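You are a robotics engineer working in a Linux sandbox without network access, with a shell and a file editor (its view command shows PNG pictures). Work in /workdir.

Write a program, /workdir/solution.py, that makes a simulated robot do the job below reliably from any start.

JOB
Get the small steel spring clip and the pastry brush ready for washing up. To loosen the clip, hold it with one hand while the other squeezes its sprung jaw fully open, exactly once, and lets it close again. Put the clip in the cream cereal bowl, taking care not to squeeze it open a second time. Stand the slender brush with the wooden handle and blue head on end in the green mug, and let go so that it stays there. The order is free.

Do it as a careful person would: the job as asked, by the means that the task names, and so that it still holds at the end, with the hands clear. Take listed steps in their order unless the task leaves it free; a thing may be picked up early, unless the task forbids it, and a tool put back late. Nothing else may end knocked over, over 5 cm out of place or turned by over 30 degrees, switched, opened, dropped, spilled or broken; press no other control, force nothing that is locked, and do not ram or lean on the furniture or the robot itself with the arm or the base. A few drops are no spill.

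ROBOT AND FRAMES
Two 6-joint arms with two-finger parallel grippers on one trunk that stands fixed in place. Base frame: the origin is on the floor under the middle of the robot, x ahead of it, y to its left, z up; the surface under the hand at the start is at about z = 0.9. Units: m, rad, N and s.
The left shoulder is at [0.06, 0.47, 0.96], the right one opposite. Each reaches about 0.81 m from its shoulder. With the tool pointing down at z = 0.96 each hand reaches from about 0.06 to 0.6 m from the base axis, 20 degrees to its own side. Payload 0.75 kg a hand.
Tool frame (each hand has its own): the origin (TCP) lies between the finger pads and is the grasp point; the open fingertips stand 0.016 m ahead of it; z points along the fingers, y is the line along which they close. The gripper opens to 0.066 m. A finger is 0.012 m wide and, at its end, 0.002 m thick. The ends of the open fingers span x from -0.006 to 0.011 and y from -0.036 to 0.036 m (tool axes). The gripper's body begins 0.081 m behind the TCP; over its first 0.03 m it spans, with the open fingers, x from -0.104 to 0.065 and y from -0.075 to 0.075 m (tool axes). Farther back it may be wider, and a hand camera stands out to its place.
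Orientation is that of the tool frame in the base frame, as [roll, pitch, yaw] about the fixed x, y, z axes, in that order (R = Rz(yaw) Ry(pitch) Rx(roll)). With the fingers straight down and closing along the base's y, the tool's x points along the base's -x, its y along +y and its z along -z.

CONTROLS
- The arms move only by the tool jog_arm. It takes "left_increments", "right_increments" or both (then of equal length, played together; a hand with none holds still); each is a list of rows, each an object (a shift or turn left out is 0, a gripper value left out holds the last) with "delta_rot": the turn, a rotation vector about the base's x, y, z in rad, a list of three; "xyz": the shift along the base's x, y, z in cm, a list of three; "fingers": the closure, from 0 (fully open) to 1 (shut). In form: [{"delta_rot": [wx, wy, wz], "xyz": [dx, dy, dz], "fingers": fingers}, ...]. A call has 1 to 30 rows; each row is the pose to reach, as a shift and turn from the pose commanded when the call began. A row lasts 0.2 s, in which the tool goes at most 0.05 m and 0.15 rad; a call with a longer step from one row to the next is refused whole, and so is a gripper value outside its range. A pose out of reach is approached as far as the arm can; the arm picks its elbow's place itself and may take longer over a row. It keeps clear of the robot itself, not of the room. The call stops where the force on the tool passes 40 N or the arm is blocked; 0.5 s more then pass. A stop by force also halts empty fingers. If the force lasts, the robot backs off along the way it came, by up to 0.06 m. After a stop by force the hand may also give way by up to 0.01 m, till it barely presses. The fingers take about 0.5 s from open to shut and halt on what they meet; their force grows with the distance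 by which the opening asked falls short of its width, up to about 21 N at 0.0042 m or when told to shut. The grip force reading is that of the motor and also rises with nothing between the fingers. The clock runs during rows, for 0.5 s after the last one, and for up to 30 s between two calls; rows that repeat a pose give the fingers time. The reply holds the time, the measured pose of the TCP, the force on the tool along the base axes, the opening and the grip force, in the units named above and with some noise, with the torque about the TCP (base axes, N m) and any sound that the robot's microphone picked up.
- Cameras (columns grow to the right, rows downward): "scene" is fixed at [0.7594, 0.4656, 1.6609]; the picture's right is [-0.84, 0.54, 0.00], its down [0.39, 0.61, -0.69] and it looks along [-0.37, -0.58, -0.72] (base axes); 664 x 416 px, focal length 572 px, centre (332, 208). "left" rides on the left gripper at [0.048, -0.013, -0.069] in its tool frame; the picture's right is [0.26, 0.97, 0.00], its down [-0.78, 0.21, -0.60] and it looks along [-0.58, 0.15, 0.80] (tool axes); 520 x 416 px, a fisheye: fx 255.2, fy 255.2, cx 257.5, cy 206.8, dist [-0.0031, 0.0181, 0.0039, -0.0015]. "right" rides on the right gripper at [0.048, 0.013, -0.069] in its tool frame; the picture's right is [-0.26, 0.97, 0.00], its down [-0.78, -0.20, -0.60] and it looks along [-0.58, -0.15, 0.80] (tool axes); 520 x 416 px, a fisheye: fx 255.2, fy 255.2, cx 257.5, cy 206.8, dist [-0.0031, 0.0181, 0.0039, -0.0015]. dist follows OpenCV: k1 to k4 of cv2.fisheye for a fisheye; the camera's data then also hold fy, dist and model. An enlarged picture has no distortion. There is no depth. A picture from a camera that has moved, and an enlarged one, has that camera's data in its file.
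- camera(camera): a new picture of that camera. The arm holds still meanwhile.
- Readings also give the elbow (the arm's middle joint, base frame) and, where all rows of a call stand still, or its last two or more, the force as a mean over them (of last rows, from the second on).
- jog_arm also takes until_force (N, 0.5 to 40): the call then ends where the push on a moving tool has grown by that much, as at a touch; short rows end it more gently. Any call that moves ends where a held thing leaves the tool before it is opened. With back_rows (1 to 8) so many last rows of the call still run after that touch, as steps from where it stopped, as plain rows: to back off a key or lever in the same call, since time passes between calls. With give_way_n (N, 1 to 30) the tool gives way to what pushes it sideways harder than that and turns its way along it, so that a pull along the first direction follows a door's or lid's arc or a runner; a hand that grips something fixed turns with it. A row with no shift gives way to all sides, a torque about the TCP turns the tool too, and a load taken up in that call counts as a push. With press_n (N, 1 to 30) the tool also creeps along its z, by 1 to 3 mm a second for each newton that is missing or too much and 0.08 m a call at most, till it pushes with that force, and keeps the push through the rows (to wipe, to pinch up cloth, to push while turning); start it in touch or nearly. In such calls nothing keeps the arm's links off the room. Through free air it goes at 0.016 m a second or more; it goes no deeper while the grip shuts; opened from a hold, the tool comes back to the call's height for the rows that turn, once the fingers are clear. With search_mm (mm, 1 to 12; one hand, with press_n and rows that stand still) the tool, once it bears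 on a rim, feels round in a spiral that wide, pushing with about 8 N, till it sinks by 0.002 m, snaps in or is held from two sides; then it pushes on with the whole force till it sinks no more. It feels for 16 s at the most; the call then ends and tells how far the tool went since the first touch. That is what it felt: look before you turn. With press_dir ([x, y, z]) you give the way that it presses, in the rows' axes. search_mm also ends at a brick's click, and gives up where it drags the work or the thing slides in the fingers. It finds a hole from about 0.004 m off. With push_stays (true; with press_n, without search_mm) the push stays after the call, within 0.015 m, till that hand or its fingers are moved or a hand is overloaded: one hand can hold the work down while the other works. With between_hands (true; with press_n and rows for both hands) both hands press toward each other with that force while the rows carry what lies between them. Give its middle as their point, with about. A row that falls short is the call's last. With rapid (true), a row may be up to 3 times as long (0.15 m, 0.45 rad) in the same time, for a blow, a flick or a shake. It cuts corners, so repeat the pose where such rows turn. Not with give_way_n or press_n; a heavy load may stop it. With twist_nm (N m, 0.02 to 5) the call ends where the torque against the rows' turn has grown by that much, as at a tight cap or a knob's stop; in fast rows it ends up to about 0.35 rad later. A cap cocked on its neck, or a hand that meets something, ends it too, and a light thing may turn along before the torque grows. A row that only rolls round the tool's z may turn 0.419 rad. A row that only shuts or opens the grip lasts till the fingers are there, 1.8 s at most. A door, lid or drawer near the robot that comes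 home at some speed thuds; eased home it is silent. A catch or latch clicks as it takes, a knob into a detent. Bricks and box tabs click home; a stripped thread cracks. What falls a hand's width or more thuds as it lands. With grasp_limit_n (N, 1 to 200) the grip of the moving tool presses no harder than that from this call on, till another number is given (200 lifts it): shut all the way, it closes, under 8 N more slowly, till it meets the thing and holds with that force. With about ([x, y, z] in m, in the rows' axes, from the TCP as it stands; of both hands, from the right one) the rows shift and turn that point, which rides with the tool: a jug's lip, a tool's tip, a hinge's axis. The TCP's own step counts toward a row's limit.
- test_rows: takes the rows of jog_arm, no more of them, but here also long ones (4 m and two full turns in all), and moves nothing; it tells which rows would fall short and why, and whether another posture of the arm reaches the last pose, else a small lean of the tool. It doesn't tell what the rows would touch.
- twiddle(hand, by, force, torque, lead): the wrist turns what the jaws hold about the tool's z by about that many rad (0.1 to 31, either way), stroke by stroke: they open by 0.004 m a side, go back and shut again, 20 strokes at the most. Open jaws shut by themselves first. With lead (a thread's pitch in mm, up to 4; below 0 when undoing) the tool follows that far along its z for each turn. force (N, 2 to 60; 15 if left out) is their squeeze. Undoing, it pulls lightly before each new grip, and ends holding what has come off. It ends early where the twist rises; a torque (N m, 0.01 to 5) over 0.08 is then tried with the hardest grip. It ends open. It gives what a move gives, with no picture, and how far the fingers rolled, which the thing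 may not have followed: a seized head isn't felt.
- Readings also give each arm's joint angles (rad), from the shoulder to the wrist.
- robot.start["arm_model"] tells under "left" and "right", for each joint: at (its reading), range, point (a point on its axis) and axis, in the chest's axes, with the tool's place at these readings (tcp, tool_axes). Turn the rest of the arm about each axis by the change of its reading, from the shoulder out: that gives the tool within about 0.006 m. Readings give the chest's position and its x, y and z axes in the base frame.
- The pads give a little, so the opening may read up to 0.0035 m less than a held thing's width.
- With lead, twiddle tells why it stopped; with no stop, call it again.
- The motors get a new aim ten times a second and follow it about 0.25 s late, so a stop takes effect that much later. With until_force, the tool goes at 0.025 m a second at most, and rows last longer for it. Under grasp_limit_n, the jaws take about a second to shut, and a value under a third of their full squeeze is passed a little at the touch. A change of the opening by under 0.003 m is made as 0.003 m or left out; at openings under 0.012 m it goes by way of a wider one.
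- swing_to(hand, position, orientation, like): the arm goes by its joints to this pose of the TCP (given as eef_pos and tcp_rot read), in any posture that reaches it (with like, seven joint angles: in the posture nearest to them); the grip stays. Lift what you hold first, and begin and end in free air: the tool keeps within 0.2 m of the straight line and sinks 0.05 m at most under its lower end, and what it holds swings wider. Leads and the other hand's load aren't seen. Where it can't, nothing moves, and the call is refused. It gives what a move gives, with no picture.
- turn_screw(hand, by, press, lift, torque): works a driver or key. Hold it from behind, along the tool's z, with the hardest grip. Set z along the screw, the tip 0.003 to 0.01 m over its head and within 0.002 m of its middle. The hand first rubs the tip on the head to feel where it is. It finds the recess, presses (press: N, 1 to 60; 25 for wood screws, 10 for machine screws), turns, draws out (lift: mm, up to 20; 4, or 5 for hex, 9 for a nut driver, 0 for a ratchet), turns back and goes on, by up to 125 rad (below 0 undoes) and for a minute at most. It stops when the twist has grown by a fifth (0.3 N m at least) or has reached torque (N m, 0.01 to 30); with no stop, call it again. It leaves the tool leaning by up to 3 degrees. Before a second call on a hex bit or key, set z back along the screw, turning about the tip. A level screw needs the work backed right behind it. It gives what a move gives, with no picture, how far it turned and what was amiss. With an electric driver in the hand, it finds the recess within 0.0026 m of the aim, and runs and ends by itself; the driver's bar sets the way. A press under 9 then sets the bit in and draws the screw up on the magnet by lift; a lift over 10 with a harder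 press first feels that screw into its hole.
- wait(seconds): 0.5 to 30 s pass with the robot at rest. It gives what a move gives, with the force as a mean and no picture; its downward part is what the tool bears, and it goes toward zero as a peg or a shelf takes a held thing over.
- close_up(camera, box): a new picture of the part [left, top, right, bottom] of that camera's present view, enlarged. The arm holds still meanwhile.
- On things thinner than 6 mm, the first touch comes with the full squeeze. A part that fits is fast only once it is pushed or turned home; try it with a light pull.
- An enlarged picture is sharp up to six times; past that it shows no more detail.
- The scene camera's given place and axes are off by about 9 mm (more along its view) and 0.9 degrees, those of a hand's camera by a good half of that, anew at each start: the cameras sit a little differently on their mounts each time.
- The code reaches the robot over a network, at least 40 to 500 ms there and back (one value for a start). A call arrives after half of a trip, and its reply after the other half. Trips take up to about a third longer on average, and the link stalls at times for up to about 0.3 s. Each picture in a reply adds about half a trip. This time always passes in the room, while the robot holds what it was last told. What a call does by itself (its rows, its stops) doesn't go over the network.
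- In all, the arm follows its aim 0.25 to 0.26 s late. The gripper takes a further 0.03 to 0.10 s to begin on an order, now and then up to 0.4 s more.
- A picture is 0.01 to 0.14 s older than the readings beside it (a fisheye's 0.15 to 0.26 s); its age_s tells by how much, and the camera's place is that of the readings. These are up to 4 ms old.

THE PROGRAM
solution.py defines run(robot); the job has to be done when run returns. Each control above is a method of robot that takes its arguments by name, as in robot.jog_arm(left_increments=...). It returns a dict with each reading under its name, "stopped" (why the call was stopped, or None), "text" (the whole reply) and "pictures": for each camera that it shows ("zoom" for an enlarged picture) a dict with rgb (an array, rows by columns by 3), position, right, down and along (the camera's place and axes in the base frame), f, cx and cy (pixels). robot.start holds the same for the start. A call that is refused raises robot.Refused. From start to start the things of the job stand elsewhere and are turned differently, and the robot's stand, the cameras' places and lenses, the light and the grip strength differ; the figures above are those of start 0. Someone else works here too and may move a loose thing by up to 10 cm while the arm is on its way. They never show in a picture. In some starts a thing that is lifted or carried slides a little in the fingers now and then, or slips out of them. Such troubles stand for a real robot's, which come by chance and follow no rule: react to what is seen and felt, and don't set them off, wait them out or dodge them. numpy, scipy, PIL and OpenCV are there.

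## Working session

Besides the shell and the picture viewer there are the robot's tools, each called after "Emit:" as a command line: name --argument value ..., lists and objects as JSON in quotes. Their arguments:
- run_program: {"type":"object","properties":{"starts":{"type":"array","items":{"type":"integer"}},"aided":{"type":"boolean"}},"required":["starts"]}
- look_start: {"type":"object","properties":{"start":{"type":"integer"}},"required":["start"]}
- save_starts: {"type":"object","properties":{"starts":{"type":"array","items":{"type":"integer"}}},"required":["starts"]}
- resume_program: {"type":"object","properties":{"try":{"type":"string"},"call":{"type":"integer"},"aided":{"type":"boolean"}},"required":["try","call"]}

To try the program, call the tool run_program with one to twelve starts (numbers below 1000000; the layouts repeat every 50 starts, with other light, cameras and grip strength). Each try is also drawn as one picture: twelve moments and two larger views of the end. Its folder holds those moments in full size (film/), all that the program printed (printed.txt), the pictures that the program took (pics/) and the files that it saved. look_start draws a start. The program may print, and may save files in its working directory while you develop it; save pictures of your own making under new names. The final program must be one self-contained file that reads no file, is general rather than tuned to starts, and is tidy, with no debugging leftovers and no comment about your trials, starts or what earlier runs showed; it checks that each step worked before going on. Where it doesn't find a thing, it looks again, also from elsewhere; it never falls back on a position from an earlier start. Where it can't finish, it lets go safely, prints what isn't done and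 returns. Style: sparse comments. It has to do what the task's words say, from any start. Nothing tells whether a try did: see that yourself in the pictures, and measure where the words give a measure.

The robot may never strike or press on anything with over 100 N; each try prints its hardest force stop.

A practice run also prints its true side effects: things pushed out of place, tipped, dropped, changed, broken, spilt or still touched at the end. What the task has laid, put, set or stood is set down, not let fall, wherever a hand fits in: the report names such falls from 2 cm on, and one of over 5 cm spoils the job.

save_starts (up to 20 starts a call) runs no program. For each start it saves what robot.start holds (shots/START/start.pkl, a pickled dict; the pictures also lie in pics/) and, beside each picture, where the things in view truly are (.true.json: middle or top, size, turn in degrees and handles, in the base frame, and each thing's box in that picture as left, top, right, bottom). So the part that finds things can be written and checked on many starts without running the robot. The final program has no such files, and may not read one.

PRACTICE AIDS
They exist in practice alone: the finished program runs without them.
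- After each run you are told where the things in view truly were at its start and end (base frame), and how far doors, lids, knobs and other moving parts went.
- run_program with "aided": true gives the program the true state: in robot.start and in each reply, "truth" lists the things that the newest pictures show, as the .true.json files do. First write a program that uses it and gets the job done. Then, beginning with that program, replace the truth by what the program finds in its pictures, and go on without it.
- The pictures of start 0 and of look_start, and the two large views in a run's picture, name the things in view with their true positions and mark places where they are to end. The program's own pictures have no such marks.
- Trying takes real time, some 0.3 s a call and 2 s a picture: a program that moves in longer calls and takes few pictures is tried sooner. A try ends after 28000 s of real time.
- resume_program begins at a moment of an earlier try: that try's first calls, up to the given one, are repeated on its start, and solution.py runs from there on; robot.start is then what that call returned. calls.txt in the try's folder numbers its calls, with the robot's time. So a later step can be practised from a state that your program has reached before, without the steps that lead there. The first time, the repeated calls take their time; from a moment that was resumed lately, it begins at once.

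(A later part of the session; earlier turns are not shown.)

View /workdir/runs/024_start5430/film.png

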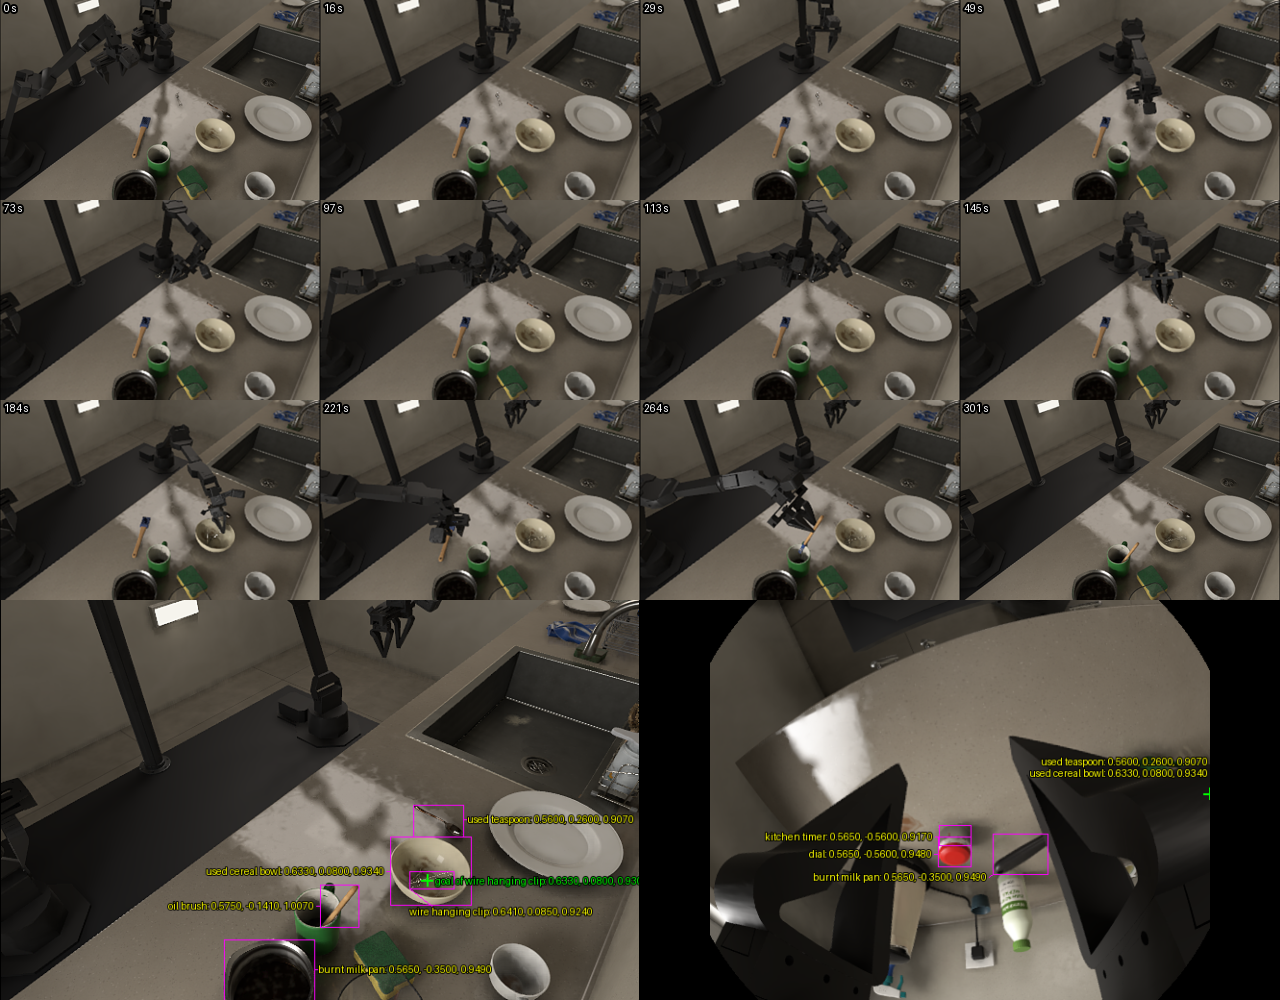

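View /workdir/runs/024_start5326/film.png

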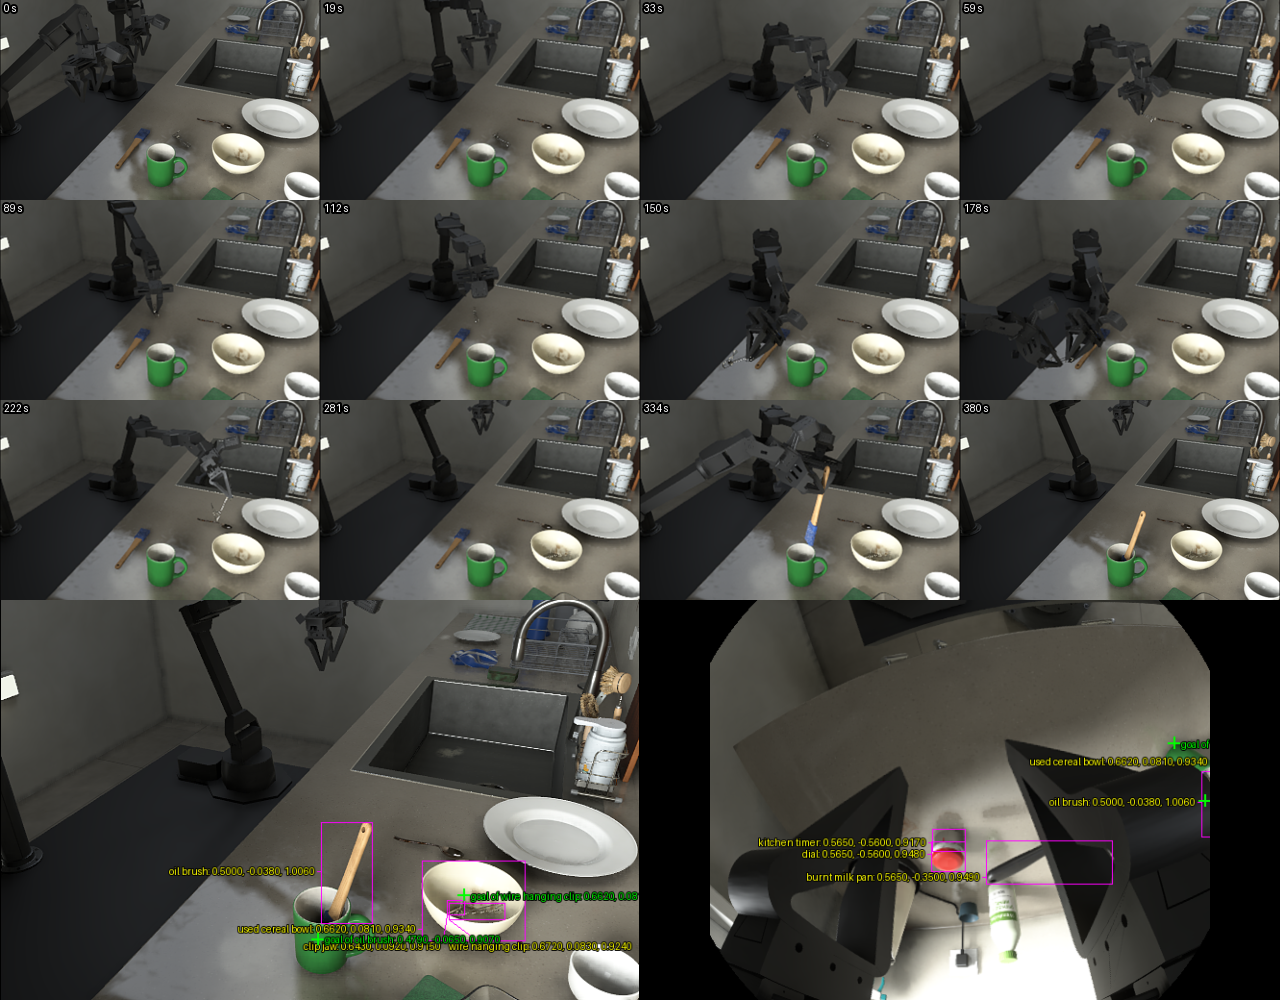

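```bash
cd /workdir/runs; ls 024_start5430 024_start5430/film; head -c 1500 024_start5430/calls.txt; ls 024_start5430/pics | head -80
```

```text
024_start5430:
calls.txt
film
film.png
pics
printed.txt
solution.py

024_start5430/film:
00_0s.png
01_16s.png
02_29s.png
03_49s.png
04_73s.png
05_97s.png
06_113s.png
07_145s.png
08_184s.png
09_221s.png
10_264s.png
11_301s.png
1 1.8 s camera
2 5.9 s jog_arm
3 9.4 s jog_arm
4 9.4 s camera
5 12.7 s jog_arm
6 16.2 s jog_arm
7 16.2 s camera
8 16.7 s camera
9 17.0 s close_up
10 19.0 s close_up
11 21.2 s close_up
12 23.1 s close_up
13 25.0 s close_up
14 29.1 s jog_arm
15 29.1 s camera
16 29.4 s close_up
17 36.4 s jog_arm
18 36.5 s camera
19 36.9 s close_up
20 40.9 s jog_arm
21 42.5 s jog_arm
22 45.5 s jog_arm
23 45.5 s close_up
24 49.3 s jog_arm
25 49.4 s close_up
26 52.7 s jog_arm
27 54.2 s jog_arm
28 55.2 s jog_arm
29 56.8 s jog_arm
30 61.0 s jog_arm
31 61.0 s close_up
32 72.9 s jog_arm
33 72.9 s close_up
34 82.5 s jog_arm
35 82.6 s close_up
36 85.6 s jog_arm
37 87.8 s jog_arm
38 90.2 s jog_arm
39 92.0 s jog_arm
40 92.0 s close_up
41 96.8 s jog_arm
42 98.4 s jog_arm
43 99.9 s jog_arm
44 101.5 s jog_arm
45 101.6 s close_up
46 105.7 s jog_arm
47 107.2 s jog_arm
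48 110.2 s jog_arm
49 110.3 s close_up
50 112.7 s jog_arm
51 114.4 s jog_arm
52 114.5 s close_up
53 117.1 s jog_arm
54 119.3 s jog_arm
55 122.5 s jog_arm
56 125.5 s jog_arm
57 130.3 s jog_arm
58 130.3 s close_up
59 145.0 s jog_arm
60 145.0 s camera
61 145.2 s close_up
62 150.0 s close_up
63 164.1 s jog_arm
64 164.2 s camera
65 164.3 s close_up
66 170.7 s jog_arm
67 173.7 s jog_arm
68 175.3 s jog_arm
69 175.3 s camera
70 175.5 s close_up
71 183.8 s jog_arm
72 186.2 s jog_arm
73 190.6 s jog_arm
74 194.0 s jog_arm
75 196.7 s jog_arm
76 196.8 s camera
77 196.9 s close_up
78 207.6 s jog_arm
79 211.7 s jog_arm
80 213.7 s jog_arm
81 213.7 s camera
82 214000_left.json
000_left.png
000_right.json
000_right.png
000_scene.json
000_scene.png
001_scene.json
001_scene.png
005_right.json
005_right.png
009_left.json
009_left.png
010_scene.json
010_scene.png
011_zoom.json
011_zoom.png
012_zoom.json
012_zoom.png
013_zoom.json
013_zoom.png
014_zoom.json
014_zoom.png
016_zoom.json
016_zoom.png
019_left.json
019_left.png
020_zoom.json
020_zoom.png
023_left.json
023_left.png
024_zoom.json
024_zoom.png
029_zoom.json
029_zoom.png
032_zoom.json
032_zoom.png
040_zoom.json
040_zoom.png
043_zoom.json
043_zoom.png
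046_zoom.json
046_zoom.png
052_zoom.json
052_zoom.png
058_zoom.json
058_zoom.png
063_zoom.json
063_zoom.png
067_zoom.json
067_zoom.png
075_zoom.json
075_zoom.png
078_left.json
078_left.png
079_zoom.json
079_zoom.png
080_zoom.json
080_zoom.png
083_left.json
083_left.png
084_zoom.json
084_zoom.png
089_left.json
089_left.png
090_zoom.json
090_zoom.png
098_left.json
098_left.png
099_zoom.json
099_zoom.png
104_right.json
104_right.png
105_right.json
105_right.png
111_right.json
111_right.png
116_right.json
116_right.png
117_right.json
117_right.png
```

```bash
cd /workdir/dev && cat > ends.py <<'E'
import sys,glob,cv2,numpy as np
ims=[]
for d in sorted(glob.glob('/workdir/runs/%s_*'%sys.argv[1])):
    f=sorted(glob.glob(d+'/film/*.png'))[-1]
    im=cv2.imread(f); im=cv2.resize(im,(520,326),interpolation=cv2.INTER_AREA)
    cv2.putText(im,d.split('start')[-1],(5,22),0,0.7,(0,255,255),2); ims.append(im)
while len(ims)%3: ims.append(ims[0]*0)
cv2.imwrite('ends.png',np.vstack([np.hstack(ims[i:i+3]) for i in range(0,len(ims),3)]))
E
python ends.py 024
```

```text
(no output)
```

View /workdir/dev/ends.png

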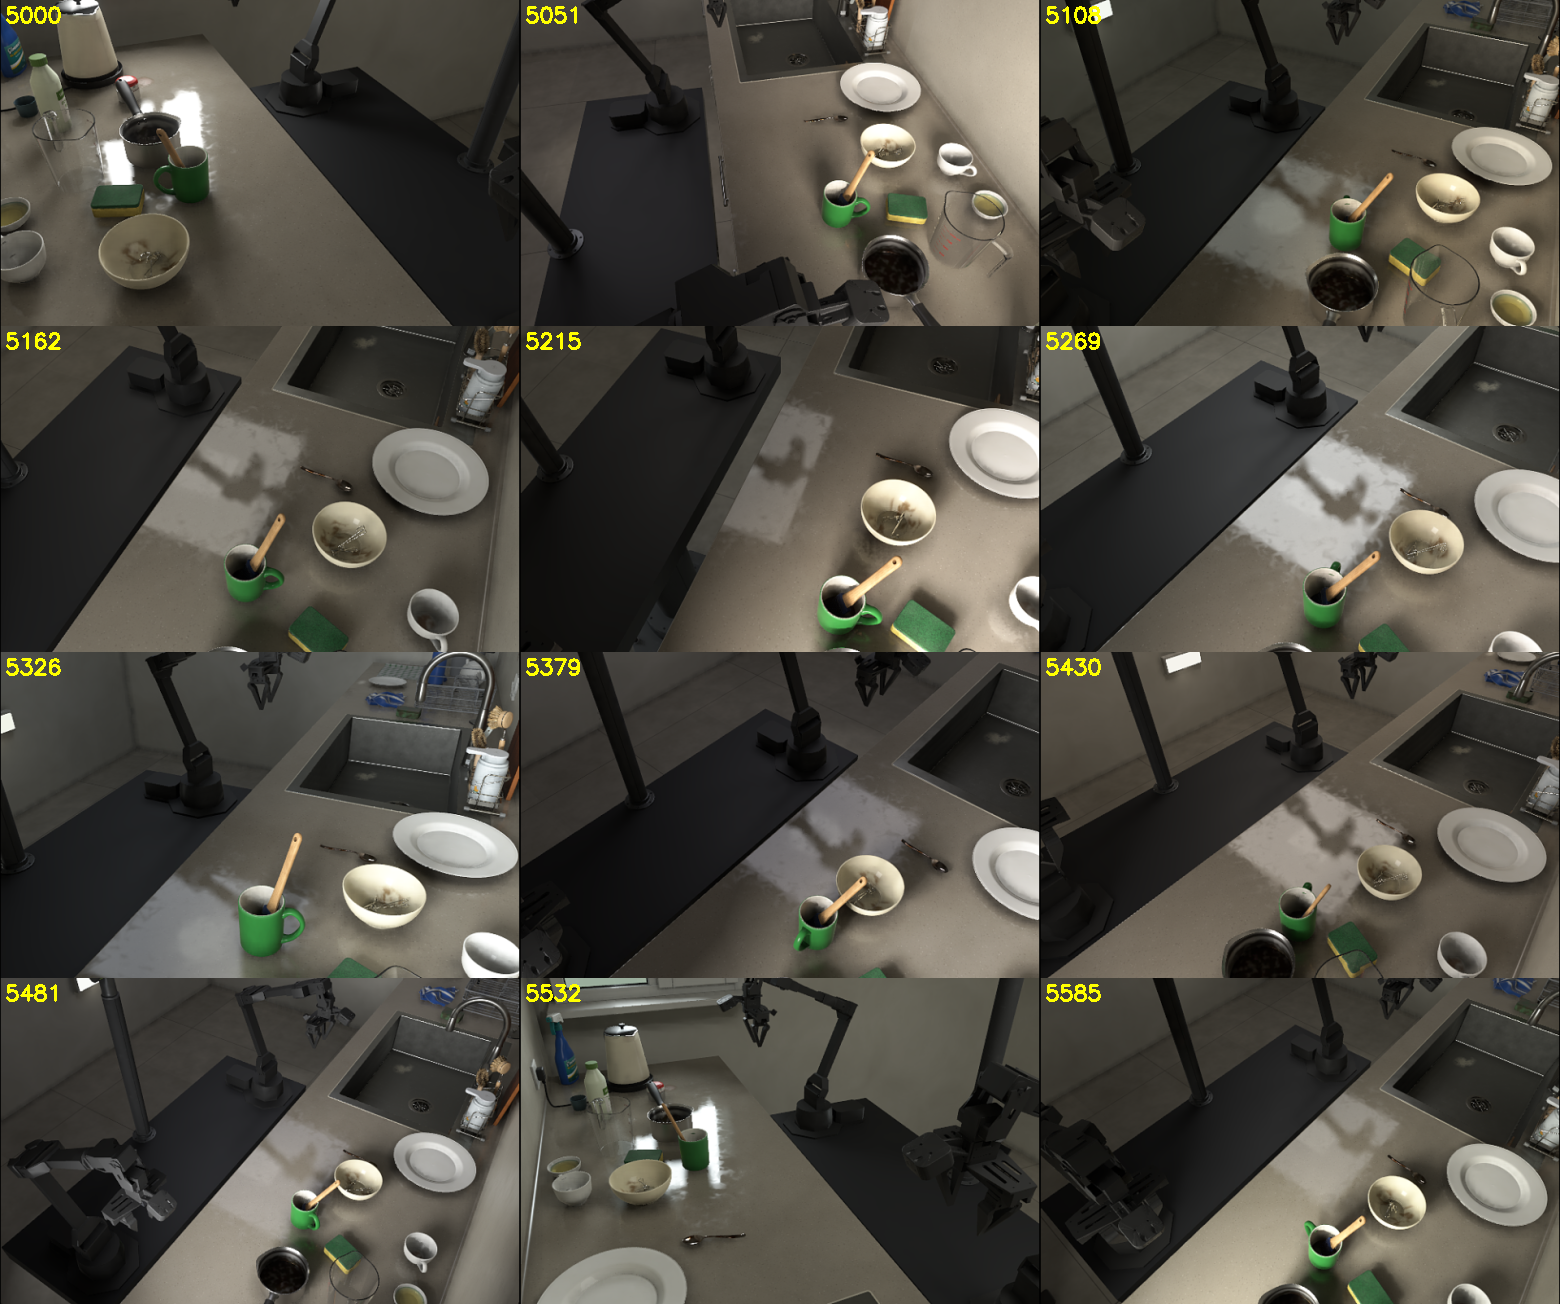

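```bash
cd /workdir; sed -n 520,1010p solution.py
```

```text
            if not stopped:
                return
            if not insist and "held thing" not in stopped:
                break
            speed *= 0.7
        raise Setback("the %s arm was stopped: %s" % (self.hand, stopped))

    def go(self, T, speed=0.4, within=1.0, trims=3, insist=False):
        """Moves along a straight line and trims what is left."""
        resting = self.other.tool
        for _ in range(1 + trims):
            self.move(lambda: self.line(self.tool, T, -0.3), speed, insist)
            if not insist and gap(self.other.tool, resting)[0] > 0.006:
                raise Setback("the hands touch each other")
            if gap(self.tool, T)[0] < within:
                break
        if gap(self.tool, T)[0] > 0.02:
            raise Setback("the %s hand did not get where it was sent" % self.hand)

    def withdraw(self):
        """Returns to free air, also if the friction of a stretched arm sets off a stop."""
        if self.way_out is not None:
            way_out, self.way_out = self.way_out, None
            self.go(way_out, within=0.012, insist=True)

    def touch_down(self, T):
        """Sinks through this pose until the counter holds the hand up, and takes the pressure off."""
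        held_up = 0.0
        for depth in (0.002, 0.005, 0.008, 0.011):
            aim = shifted(T, -depth * UP)
            self.go(aim, 0.25)
            self.lag = self.lag + self.q - self.kin.inverse(aim, -0.35)
            held_up = max(0.0, held_up + (self.tool - aim)[2, 3])
            if held_up > 0.0025:
                break
        self.send([(self.q + self.lag - 0.55 * self.way * self.play, None)] * 2)

    def set_width(self, width, rows=1):
        for _ in range(3):
            widths = [*np.linspace(self.width, width, rows + 1)[1:], width, width, width]
            if "force" not in (self.send([(self.command, w) for w in widths]) or ""):
                break

    def release(self, width):
        self.load = None
        for _ in range(3):
            if self.width < width - 0.004:
                self.set_width(width, 4)

    def calibrate(self, picture):
        if self.mount_match < 0.85 and self.width > 0.06:
            mount, match = fit_mount(View(picture), self.hand, self.width)
            if match > self.mount_match:
                self.mount, self.mount_match = mount, match

    def window(self):
        """A view in the tool frame that tells what is left to see past the fingers, open or with their load."""
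        view = View(self.robot.start["pictures"][self.hand])
        view.camera = self.mount
        hide_fingers(view, np.eye(4), self.width if self.load else OPENING)
        if self.load:
            hide(view, apply(self.grip, BODIES[self.load][:, :3]), 12)
        return view

    def view_of(self, picture):
        view = View(picture)
        read = view.camera @ inv(MOUNT[self.hand])
        view.tool = pose(self.kin.skew @ read[:3, :3], read[:3, 3])
        view.camera = view.tool @ self.mount
        hide_fingers(view, view.tool, self.width)
        return view

    def look(self):
        picture = self.robot.camera(camera=self.hand)["pictures"][self.hand]
        self.calibrate(picture)
        return self.view_of(picture)

    def zoom(self, points, margin):
        part = frame(self.lens, points, margin, self.tool @ self.mount)
        return self.view_of(self.robot.close_up(camera=self.hand, box=part)["pictures"]["zoom"])

    def level(self, view, found):
        """Learns the hand's skew from things that stand on the counter; returns the correction for this view."""
        rows, values = [], []
        for name, T in found.items():
            middle = SOLIDS[name].bounds.mean(0)
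            place, doubt = apply(T, middle), max(1.0, 700 / view.scale(T[:3, 3])) ** 2
            rows.append(np.cross(place - view.tool[:3, 3], UP)[:2] / (0.014 * doubt))
            values.append((TABLE + max(middle[2], 0.005) - place[2]) / (0.014 * doubt))
            if name != "brush":
                rows += list(np.eye(2) / (0.02 * doubt))
                values += list(np.cross(T[:3, 2], UP)[:2] / (0.02 * doubt))
        if not rows:
            return np.eye(4)
        rows = np.array(rows)
        self.skew_doubt = np.linalg.inv(np.linalg.inv(self.skew_doubt + 0.008 ** 2 * np.eye(2)) + rows.T @ rows)
        turn = rot(np.r_[self.skew_doubt @ rows.T @ values, 0])
        self.kin.skew = turn @ self.kin.skew
        correction = through(turn, view.tool[:3, 3], view.tool[:3, 3])
        view.tool, view.camera = correction @ view.tool, correction @ view.camera
        return correction


class SceneCamera:
    def __init__(self, robot):
        self.robot, self.lens = robot, View(robot.start["pictures"]["scene"])

    def view_of(self, picture):
        view = View(picture)
        view.camera = self.lens.camera
        return view

    def look(self):
        return self.view_of(self.robot.camera(camera="scene")["pictures"]["scene"])

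    def zoom(self, points, margin):
        part = frame(self.lens, points, margin)
        return self.view_of(self.robot.close_up(camera="scene", box=part)["pictures"]["zoom"])


# ---------------------------------------------------------- seeing the clip
# The clip's frame, as it rests lever up: origin under the coil, x toward the hook, z up.

WIRE = 0.00078
COIL = np.array([0.0, 0.0, 0.0089])
HOOK = np.array([0.0585, 0.0, 0.0085])
JAW_TRAVEL = np.radians(44)
CLIP_BODY = np.array([[-2, 5.7, 4.4], [-20, 5.8, 0.7], [-19.7, -5.6, 0.7], [7.6, -4.2, 6.1], [61.4, -5.6, 13.7],
                      [63.6, -5.6, 12.4], [64.1, -5.6, 9], [63.2, -5.5, 6.5], [54.5, -5.3, 2.5], [50.6, -4.1, 1.2],
                      [48.4, -0.3, 0.4], [50.3, 3.6, 1.1], [54.3, 5.1, 2.5], [63.2, 5.5, 6.6], [64, 5.6, 9.5],
                      [63.4, 5.6, 12.6], [61.4, 5.6, 14], [4.3, -1.3, 5.6]]) / 1000
CLIP_LEVER = np.array([[-21.5, 5.9, 3.9], [-21.3, -5.6, 3.3], [9.4, 4.4, 40.8], [11.3, -1, 41.9],
                       [9.6, -7.6, 38.6], [-4.4, 4.1, 12.5]]) / 1000
CLIP_CORNERS = np.r_[CLIP_BODY, CLIP_LEVER]
RESTS = [np.eye(3), rx(1.511), rx(-1.611), ry(-0.864) @ rx(2.94)]  # lever up, on either side, and on the lever
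COIL_TURNS = 0.004 * np.array([[np.cos(16 * t), t, np.sin(16 * t)] for t in np.linspace(-1, 1, 150)])


def clip_wire(step, opened=0.0, upto=1.0):
    """Points along the wire up to some x, their directions and their part: 0 jaw, 1 stem, 2 hook, 3 lever."""
    points, tangents, parts = [], [], []
    for line in (CLIP_BODY, (CLIP_LEVER - COIL) @ ry(opened).T + COIL):
        for a, b in zip(line, line[1:]):
            count = max(1, round(np.linalg.norm(b - a) / step))
            for t in (np.arange(count) + 0.5) / count:
                points.append(a + t * (b - a))
                tangents.append(unit(b - a))
                parts.append(np.digitize(points[-1][0], [0.0, 0.047]) if line is CLIP_BODY else 3)
    kept = np.array(points)[:, 0] < upto
    return np.array(points)[kept], np.array(tangents)[kept], np.array(parts)[kept]


def wire_response(view, points, tangents, reach):
    """How much the picture looks like a wire, at offsets across each model point."""
    uv, scale = view.project(points), view.scale(points.mean(0))
    nearness = view.scale(points)[:, None] / scale
    t = view.project(points + 0.001 * tangents) - uv
    usable = view.sees(points) & (np.linalg.norm(t / nearness, axis=1) > 0.0003 * scale)
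    t = unit(t)
    n = np.c_[-t[:, 1], t[:, 0]]
    half = round(2 * (WIRE * scale + 0.8))
    s = 0.5 * np.arange(-int(2 * reach) - 3 * half, int(2 * reach) + 3 * half + 1)
    at = (uv[:, None] + (n * nearness)[:, None] * s[None, :, None]).astype(np.float32)
    along = (max(1.5, 0.0008 * scale) * t[:, None]).astype(np.float32)
    g = sum(cv2.remap(view.slopes(), at + k * along, None, cv2.INTER_LINEAR) for k in (-1, 0, 1)) / 3
    g = (g[..., 0] * n[:, :1] + g[..., 1] * n[:, 1:]).astype(np.float32)
    busy = np.tanh(cv2.dilate(np.abs(g), np.ones((1, 3))))
    inner = cv2.blur(busy, (2 * half + 1, 1))
    outer = (cv2.blur(busy, (4 * half + 1, 1)) * (4 * half + 1) - inner * (2 * half + 1)) / (2 * half)
    window = np.ones((1, 2 * half + 1))
    two_sided = np.tanh(1.5 * np.minimum(cv2.dilate(g, window), cv2.dilate(-g, window)).clip(0))
    response = cv2.GaussianBlur((inner - 0.6 * outer) * two_sided, (5, 1), 1.0)[:, 3 * half:-3 * half]
    return n / nearness, s[3 * half:-3 * half], response * usable[:, None], usable


def coil_match(view, T):
    """How much busier the picture is on the coil than around it."""
    inside, beside = (apply(T, COIL + k * COIL_TURNS) for k in (1.0, 2.0))
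    if view.sees(inside).mean() < 0.7:
        return np.nan
    inside, beside = (np.tanh(0.7 * np.linalg.norm(sample(view.slopes(), view.project(p)), axis=1))
                      for p in (inside, beside))
    return inside.mean() - np.quantile(beside, 0.3)


def clip_score(view, T, wire):
    """The match of the whole clip; its worst part in view counts extra."""
    points, tangents, parts = wire
    *_, response, usable = wire_response(view, apply(T, points), tangents @ T[:3, :3].T, 1.0)
    if usable.mean() < 0.25:
        return 0.0
    values, coil = response.max(1), coil_match(view, T)
    each = [values[usable & (parts == k)].mean() for k in range(4) if np.sum(usable & (parts == k)) > 7]
    worst = np.nanmin(each + [coil + 0.15])
    score = 0.5 * values[usable].mean() + 0.4 * worst + 0.1 * np.nan_to_num(coil, nan=min(each))
    return score * min(1.0, 0.4 + view.sees(apply(T, points)).mean())


def fit_clip(view, T, wire, freedom):
    def match(T, reach):
        points = apply(T, wire[0])
        return (points,) + wire_response(view, points, wire[1] @ T[:3, :3].T, reach)[:3]

    T = settle(view, T, match, HOOK, (0.003, 0.002, 0.002, 0.0015, 0.001), freedom)
    return T, clip_score(view, T, wire)


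def stroke(direction, half):
    kernel = np.zeros((2 * half + 1, 2 * half + 1), np.uint8)
    ends = np.round(half + half * np.array([direction, -direction])).astype(int).tolist()
    return cv2.line(kernel, ends[0], ends[1], 1)


def line_maps(view, scale):
    """Thin lines in eight directions, spread by the search's tolerance."""
    maps = []
    for angle in np.arange(8) * np.pi / 8:
        t = np.array([np.cos(angle), np.sin(angle)], np.float32)
        n = np.array([-t[1], t[0]])
        along = stroke(t, max(3, int(0.0015 * scale))).astype(np.float32)
        g = cv2.filter2D(view.slopes() @ n, -1, along / along.sum())
        across = stroke(n, round(WIRE * scale + 1.1))
        maps.append(np.tanh(1.3 * np.minimum(cv2.dilate(g, across), cv2.dilate(-g, across)).clip(0)) * view.free)
    maps = np.array(maps)
    r = max(1, round(0.0014 * scale))
    disc = cv2.getStructuringElement(cv2.MORPH_ELLIPSE, (2 * r + 1, 2 * r + 1))
    distinct = (maps - 0.6 * np.roll(maps, 4, 0)).clip(0)
    spread = [cv2.GaussianBlur(cv2.dilate(m, disc), (0, 0), 0.6 * r) for m in distinct]
    spread = np.array([m - 0.7 * cv2.blur(m, (14 * r + 1, 14 * r + 1)) for m in spread])
    busy = cv2.GaussianBlur(maps.mean(0), (0, 0), 0.002 * scale)
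    return np.pad(spread[:, 1:-1, 1:-1], ((0, 0), (1, 1), (1, 1))), busy


def search_clip(view, turns, places, keep, turn=0.05, upto=1.0):
    """The best match among these orientations with the coil at these places: pose, score."""
    places = places[view.sees(places)]
    if not len(places):
        return None, 0.0
    scale = float(np.median(view.scale(places)))
    maps, busy = line_maps(view, scale)
    wide = 2 * int(0.008 * scale) + 1
    busy = busy * (busy > 0.6 * cv2.dilate(busy, np.ones((wide, wide))))
    places = places[np.argsort(-sample(busy, view.project(places)))[:1500]]
    points, tangents, _ = clip_wire(0.006, upto=upto)
    axes = view.camera[:3, :3]
    origins = ((places - view.camera[:3, 3]) @ axes).astype(np.float32)
    scores = []
    for R in turns:
        local, d = ((points - COIL) @ R.T @ axes).astype(np.float32), (tangents @ R.T @ axes).astype(np.float32)
        z = np.maximum(origins[:, None, 2] + local[:, 2], 0.01)
        x, y = (origins[:, None, 0] + local[:, 0]) / z, (origins[:, None, 1] + local[:, 1]) / z
        way = np.rint(np.arctan2(d[:, 1] - y * d[:, 2], d[:, 0] - x * d[:, 2]) * (8 / np.pi)).astype(int) & 7
        col = np.clip(view.f * x + float(view.centre[0] + 0.5), 0, view.width - 1).astype(int)
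        row = np.clip(view.f * y + float(view.centre[1] + 0.5), 0, view.height - 1).astype(int)
        scores.append(maps[way, row, col].mean(1))
    scores, wire, found = np.array(scores), clip_wire(0.0015, upto=upto), []
    for _ in range(keep):
        i, j = np.unravel_index(np.argmax(scores), scores.shape)
        alike = np.einsum("nij,ij->n", turns, turns[i]) > 1 + 2 * np.cos(0.2)
        scores[np.ix_(alike, np.linalg.norm(places - places[j], axis=1) < 0.005)] = -1
        found.append(fit_clip(view, through(turns[i], COIL, places[j]), wire, leeway(turn, 0.02)))
    return polish_clip(view, best_of(found)[0], wire, turn)


def polish_clip(view, T, wire, turn, depth=0.04):
    """Refits from other distances and pitches, which one picture tells apart least."""
    ray = apply(T, HOOK) - view.camera[:3, 3]
    starts = [shifted(T @ through(ry(pitch), HOOK, HOOK), further * ray)
              for pitch in (-0.12, -0.06, 0, 0.06, 0.12) for further in np.arange(-depth, depth + 0.01, 0.04)]
    return best_of(fit_clip(view, start, wire, leeway(turn, 0.02)) for start in starts)


def tangles(view):
    """Places on the counter with lines of many directions in plain surroundings, the clearest first."""
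    g = view.slopes() / np.sqrt(1 + np.sum(view.slopes() ** 2, 2, keepdims=True))
    xx, yy, xy = (cv2.GaussianBlur(g[..., i] * g[..., j], (0, 0), 2.0) for i, j in ((0, 0), (1, 1), (0, 1)))
    uv = view.project(GRID + 0.01 * UP)
    free = sample(cv2.erode(view.free, np.ones((7, 7))), uv)
    spots = (cv2.GaussianBlur(sample(xx + yy - np.hypot(xx - yy, 2 * xy), uv) * free, (0, 0), 2)
             - 0.8 * cv2.GaussianBlur(sample(xx + yy, uv) * free, (0, 0), 12))
    within = (np.abs(GRID[..., 0] - 0.46) < 0.28) & (np.abs(GRID[..., 1]) < 0.6)
    return peaks(spots * within, 21, 0.0)


def find_clip(view, floor=TABLE):
    """The clip at rest, anywhere in an enlarged picture: pose, score."""
    step = max(2, int(0.0016 * view.scale(view.on_plane([view.width / 2, view.height / 2], floor))))
    uv = np.mgrid[0:view.width:step, 0:view.height:step].reshape(2, -1).T
    places = np.concatenate([view.on_plane(uv, floor + height) for height in (0.003, 0.017)])
    turns = np.array([rz(a) @ rest for rest in RESTS + [ry(0.17)] for a in np.radians(np.arange(0, 360, 4))])
    return search_clip(view, turns, places, 10)


def track_clip(view, T, shift, swing, axis, turn=0.05, upto=1.0):
    """The clip near an expected pose, shifted or swung about an axis: pose, score."""
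    coil = apply(T, COIL)
    places = lattice(view, coil, shift, 0.0015, np.linspace(-shift, shift, 2 * int(shift / 0.006) + 1))
    turns = np.array([rot(k * axis) @ T[:3, :3] for k in np.linspace(-swing, swing, 2 * int(swing / 0.05) + 1)])
    return best_of([polish_clip(view, T, clip_wire(0.0015, upto=upto), turn),
                    search_clip(view, turns, places, 8, turn, upto)])


def track_held_clip(view, grip):
    """The clip between the pads, where it swings easily but hardly slides: its pose in the tool frame, score."""
    def fit(T, turn, slide):
        start = through(rot(turn) @ T[:3, :3], pinched, apply(T, pinched) + slide)
        T, score = fit_clip(view, start, wire, leeway([0.015, 0.05, 0.02], [0.001, 0.0003, 0.001]))
        return T, score - 4 * np.linalg.norm(apply(T - grip, pinched)) - 0.15 * gap(T, grip)[1]

    wire, pinched = clip_wire(0.0015), apply(inv(grip), TIP / 2)
    swings = np.linspace(-0.6, 0.6, 17)
    found = [fit(grip, [0, swing, yaw], 0) for swing in swings for yaw in np.linspace(-0.14, 0.14, 5)]
    found += [fit(grip, [0, swing, 0], slide * grip[:3, 0]) for swing in swings for slide in (-0.006, 0.006, 0.012)]
    for _ in range(60):
        found.append(fit(best_of(found)[0], *RANDOM.normal(0, [[0.03, 0.05, 0.02], [0.002, 0.0005, 0.003]])))
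    return best_of(found)


def track_jaw(view, T):
    """The clip between the squeezing fingers: its pose, the share of its travel that the jaw has gone, score."""
    found = []
    for share in np.linspace(0, 1, 7):
        wire = clip_wire(0.0015, share * JAW_TRAVEL)
        for pitch in (-0.16, -0.08, 0, 0.08, 0.16):
            fitted, score = fit_clip(view, T @ through(ry(pitch), HOOK, HOOK), wire, leeway(0.012, 0.02))
            found.append((fitted, share, score))
    return max(found, key=lambda f: f[2])


# ------------------------------------------- seeing the bowl, the mug and the brush
# A vessel's frame stands under its middle. The brush's lies at the bristles' end, x pointing out, y across.

CREAM, GREEN, BLUE, WOOD = range(4)
BOWL = np.array([[33, 0], [33, 5], [46, 12], [57, 23], [66, 36], [72, 51], [75, 66.5]]) / 1000  # radius, height
MUG = np.array([[34, 0], [37.5, 3], [38.1, 8], [39.2, 94]]) / 1000
BRUSH = np.array([[-197, 8.8, 3.7], [-160, 8.2, 3.7], [-120, 8.3, 3.7], [-90, 9.8, 3.7], [-61, 12.9, 3.7],
                  [-60, 17.3, 5.5], [0, 17.8, 4.5]]) / 1000  # place, half width, half thickness


def silhouette(profile, eye, count):
    """Evenly spread points of a convex vessel's outline, and their outward normals."""
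    cloud = np.concatenate([ring(r, z, np.arange(72) * np.pi / 36) for r, z in profile])
    along = unit(cloud.mean(0) - eye)
    across = unit(np.cross(along, [1.0, 0.01, 0.0]))
    flat = (cloud - eye) @ np.c_[across, np.cross(along, across)] / ((cloud - eye) @ along)[:, None]
    hull = cv2.convexHull(np.float32(1000 * flat), returnPoints=False)[:, 0]
    hull = np.r_[hull, hull[0]]
    run = np.r_[0, np.cumsum(np.linalg.norm(np.diff(flat[hull], axis=0), axis=1))]
    at = np.arange(count) * run[-1] / count
    points = np.stack([np.interp(at, run, c) for c in cloud[hull].T], 1)
    out = unit(np.cross(np.roll(points, 1, 0) - np.roll(points, -1, 0), points - eye))
    return points, out * np.sign(np.sum(out * (points - cloud.mean(0))))


def bowl_outline(eye):
    return silhouette(BOWL, eye, 72) + (np.full(72, CREAM),)


def mug_outline(eye):
    points, out = silhouette(MUG, eye, 64)
    side = points[:, 2] < MUG[-1, 1] - 0.003
    lip = ring(0.0375, 0.095, heading(eye) + np.linspace(-1.25, 1.25, 22))
    inward = unit(np.cross(np.cross(UP, lip), lip - eye))
    return np.r_[points[side], lip], np.r_[out[side], inward], np.full(side.sum() + len(lip), GREEN)


def brush_outline(eye):
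    x = np.tile(np.r_[np.arange(-0.192, -0.064, 0.008), np.arange(-0.054, -0.006, 0.007)], 2)
    axis = x[:, None] * [1.0, 0, 0]
    out = unit(np.cross([1.0, 0, 0], eye - axis)) * np.repeat([1, -1], len(x) // 2)[:, None]
    half = np.stack([0 * x] + [np.interp(x, BRUSH[:, 0], BRUSH[:, k]) for k in (1, 2)], 1)
    points = axis + np.tanh(6 * out) * (half - 0.0035).clip(0) + 0.0035 * out
    facing, t = np.sign(eye), np.linspace(-1, 1, 7)[:, None]
    edge_on = abs(eye[1]) > 3 * abs(eye[2])
    row = t * [0, 0, 0.0035] + facing * [0, 0.017, 0] if edge_on else t * [0, 0.012, 0] + facing * [0, 0, 0.004]
    cap = ring(1.0, 0.0, np.pi + np.linspace(-0.9, 0.9, 9) * abs(unit(eye)[2]))
    points = np.r_[points, [-0.0015, 0, 0] - facing[0] * row, [-0.0595, 0, 0] + row[1:-1:2],
                   [-0.1975, 0, 0] + 0.0085 * cap]
    out = np.r_[out, [[1.0, 0, 0]] * 7, [[-1.0, 0, 0]] * 3, cap]
    return points, out, np.where(points[:, 0] > -0.061, BLUE, WOOD)


def around(chart, radius):
    """For each cell of the counter, a chart's values on a circle about it."""
    shifts = np.rint(ring(radius / CELL, 0, np.arange(24) * np.pi / 12)[:, :2]).astype(int)
    return np.array([np.roll(chart, shift, (0, 1)) for shift in shifts])


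class Solid:
    """A thing known by its outline, inside which a tint is stronger than outside."""

    def __init__(self, outline, tint, anchor, radii, bounds, sure):
        self.outline, self.tint, self.anchor, self.radii = outline, tint, np.array(anchor), radii
        self.bounds, self.sure = bounds, sure

    def headings(self, view, place):
        """The orientations worth trying: for the brush, those that have wood behind the head."""
        if self.tint != BLUE:
            return [np.eye(3)]
        angles = np.radians(np.arange(0, 360, 3))
        along = place - np.linspace(0.04, 0.15, 12)[:, None, None] * ring(1, 0, angles)
        wood = sample(view.tints(), view.project(along), cv2.BORDER_REPLICATE)[..., WOOD].mean(0)
        return [rz(a) for a in angles[np.argsort(ndimage.uniform_filter1d(wood, 13, mode="wrap") - wood)[:10]]]

    def edges(self, view, T, reach):
        points, out, tints = self.outline(apply(inv(T), view.camera[:3, 3]))
        points, out = apply(T, points), out @ T[:3, :3].T
        uv, n = view.project(points), normals(view, points, unit(np.cross(out, points - view.camera[:3, 3])))
        s = np.arange(-int(2 * reach) - 4, int(2 * reach) + 5) / 2
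        values = sample(view.tints(), uv[:, None] + n[:, None] * s[None, :, None], cv2.BORDER_REPLICATE)
        values = values[np.arange(len(uv)), :, tints]
        if WOOD in tints:  # the hanging hole looks more wooden than the handle
            wood = values[tints == WOOD]
            values[tints == WOOD] = wood.clip(max=np.median(np.quantile(wood, 0.8, 1)))
        step = sum(values[:, 4 - k:len(s) - 4 - k] - values[:, 4 + k:len(s) - 4 + k] for k in (2, 3, 4)) / 3
        return points, n, s[4:-4], step * view.sees(points)[:, None], tints

    def fit(self, view, T, tilt=0.03):
        """The pose pulled onto the picture, and the share of the outline that agrees."""
        T = settle(view, T, lambda T, reach: self.edges(view, T, reach)[:4], self.bounds.mean(0),
                   (0.008, 0.005, 0.003, 0.002, 0.0015), leeway([tilt, tilt, 0.15], 0.03))
        points, _, s, step, tints = self.edges(view, T, 5)
        close = np.abs(s[np.argmax(step, 1)]) <= 1.3 + 0.0004 * view.scale(points)
        agree, seen = np.tanh(2 * step.max(1).clip(0)) * close, view.sees(points)
        shares = [agree[tints == k].sum() / np.sum(0.3 + 0.7 * seen[tints == k])
                  for k in np.unique(tints) if seen[tints == k].mean() > 0.2] or [0.0]
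        return T, 0.7 * min(shares) + 0.3 * max(shares)

    def search(self, view, turns, place, shift, deep, tilt=0.03, anchor=None):
        """The best match among these orientations with the anchor near a place."""
        anchor = self.anchor if anchor is None else anchor
        places, best = lattice(view, place, shift, 0.005, [-deep, 0, deep]), (-9, None)
        for R in turns:
            points, out, tints = self.outline((view.camera[:3, 3] - place) @ R + anchor)
            uv = [view.project(places[:, None] + (points + d * out - anchor) @ R.T) for d in (-0.004, 0.005)]
            step = np.subtract(*[sample(view.tints(), u)[:, np.arange(len(tints)), tints] for u in uv])
            scores = (np.tanh(step) * sample(view.free, uv[0]) * sample(view.free, uv[1])).mean(1)
            if scores.max() > best[0]:
                best = scores.max(), through(R, anchor, places[np.argmax(scores)])
        return self.fit(view, best[1], tilt)

    def find(self, view):
        """The thing at rest on the counter, anywhere in the picture: pose, score."""
        uv, image, (inner, outer) = view.project(GRID + self.anchor[2] * UP), view.tints()[..., self.tint], self.radii
        free, tint = sample(view.free, uv), sample(image, uv) / (1 if self.tint == CREAM else 3)
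        seen, cues = around(free, inner) * around(free, outer), [np.tanh(around(tint, inner) - around(tint, outer))]
        if self.tint == CREAM:  # on a glaring counter only the rim stands out
            edge = np.tanh(sample(cv2.morphologyEx(image, cv2.MORPH_GRADIENT, np.ones((5, 5))), uv))
            cues.append(around(edge, BOWL[-1, 0]) - (around(edge, inner) + around(edge, outer)) / 2)
        charts = [cv2.GaussianBlur((cue * seen).mean(0), (0, 0), 1.0) for cue in cues]
        places = np.concatenate([peaks(chart, 9, 0.15)[:5] for chart in charts])
        found = [self.search(view, self.headings(view, place), place, 0.4 * outer, 0.025)
                 for place in places + self.anchor[2] * UP]
        return best_of((T, score) for T, score in found if abs(T[2, 3] - TABLE) < 0.07 and self.shown(view, T) > 0.5)

    def shown(self, view, T):
        return view.sees(apply(T, self.outline(apply(inv(T), view.camera[:3, 3]))[0])).mean()

    def locate(self, view, expected):
        """The thing where it is expected, else nearby if beyond doubt: pose (or None), score."""
        found, middle = [], self.bounds.mean(0)
        if expected is not None and self.shown(view, expected) > 0.2:
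            turns = [rz(a) @ expected[:3, :3] for a in ((-0.1, -0.05, 0, 0.05, 0.1) if self.tint == BLUE else [0])]
            found = [self.fit(view, expected), self.search(view, turns, apply(expected, self.anchor), 0.025, 0.015)]
            found = [(T, score) for T, score in found if score > 0.28 + 0.27 * self.shown(view, T)]
        if best_of(found)[1] < self.sure:
            T, score = self.find(view)
            jump = None if T is None or expected is None else np.linalg.norm(apply(T - expected, middle))
            if score > self.sure and (jump is None or jump < 0.17):
                return T, score
            if self.tint == CREAM and score > 0.58 and jump is not None and jump < 0.125:
                found.append((T, score))  # there is no room for a second dish that close
        return best_of(found)


SOLIDS = {
    "bowl": Solid(bowl_outline, CREAM, [0, 0, 0.062], (0.064, 0.088),
                  ring(0.075, 0.06, np.arange(8) * np.pi / 4), 0.72),
    "mug": Solid(mug_outline, GREEN, [0, 0, 0.025], (0.015, 0.075), box([-0.03, -0.03, 0], [0.03, 0.03, 0.095]), 0.7),
    "brush": Solid(brush_outline, BLUE, [-0.03, 0, 0], (0.01, 0.04), box([-0.206, -0.015, 0], [0, 0.015, 0]), 0.72)}


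def track_held_brush(view, grip):
    """The brush between the pads, where it may have swung and slid: its pose in the tool frame, score."""
    def search(slide):
        T, score = SOLIDS["brush"].search(view, turns, apply(grip, pinched), 0, 0.003, 0.01, pinched + [slide, 0, 0])
        return T, score - 10 * np.linalg.norm(apply(inv(T) @ grip, pinched)[1:])

    pinched = apply(inv(grip), TIP / 2) * [1, 0, 0]
    turns = [ry(swing) @ grip[:3, :3] @ rz(yaw) for swing in np.linspace(-1.2, 1.2, 61) for yaw in (-0.04, 0, 0.04)]
    return best_of(map(search, np.linspace(-0.048, 0.018, 12)))
```

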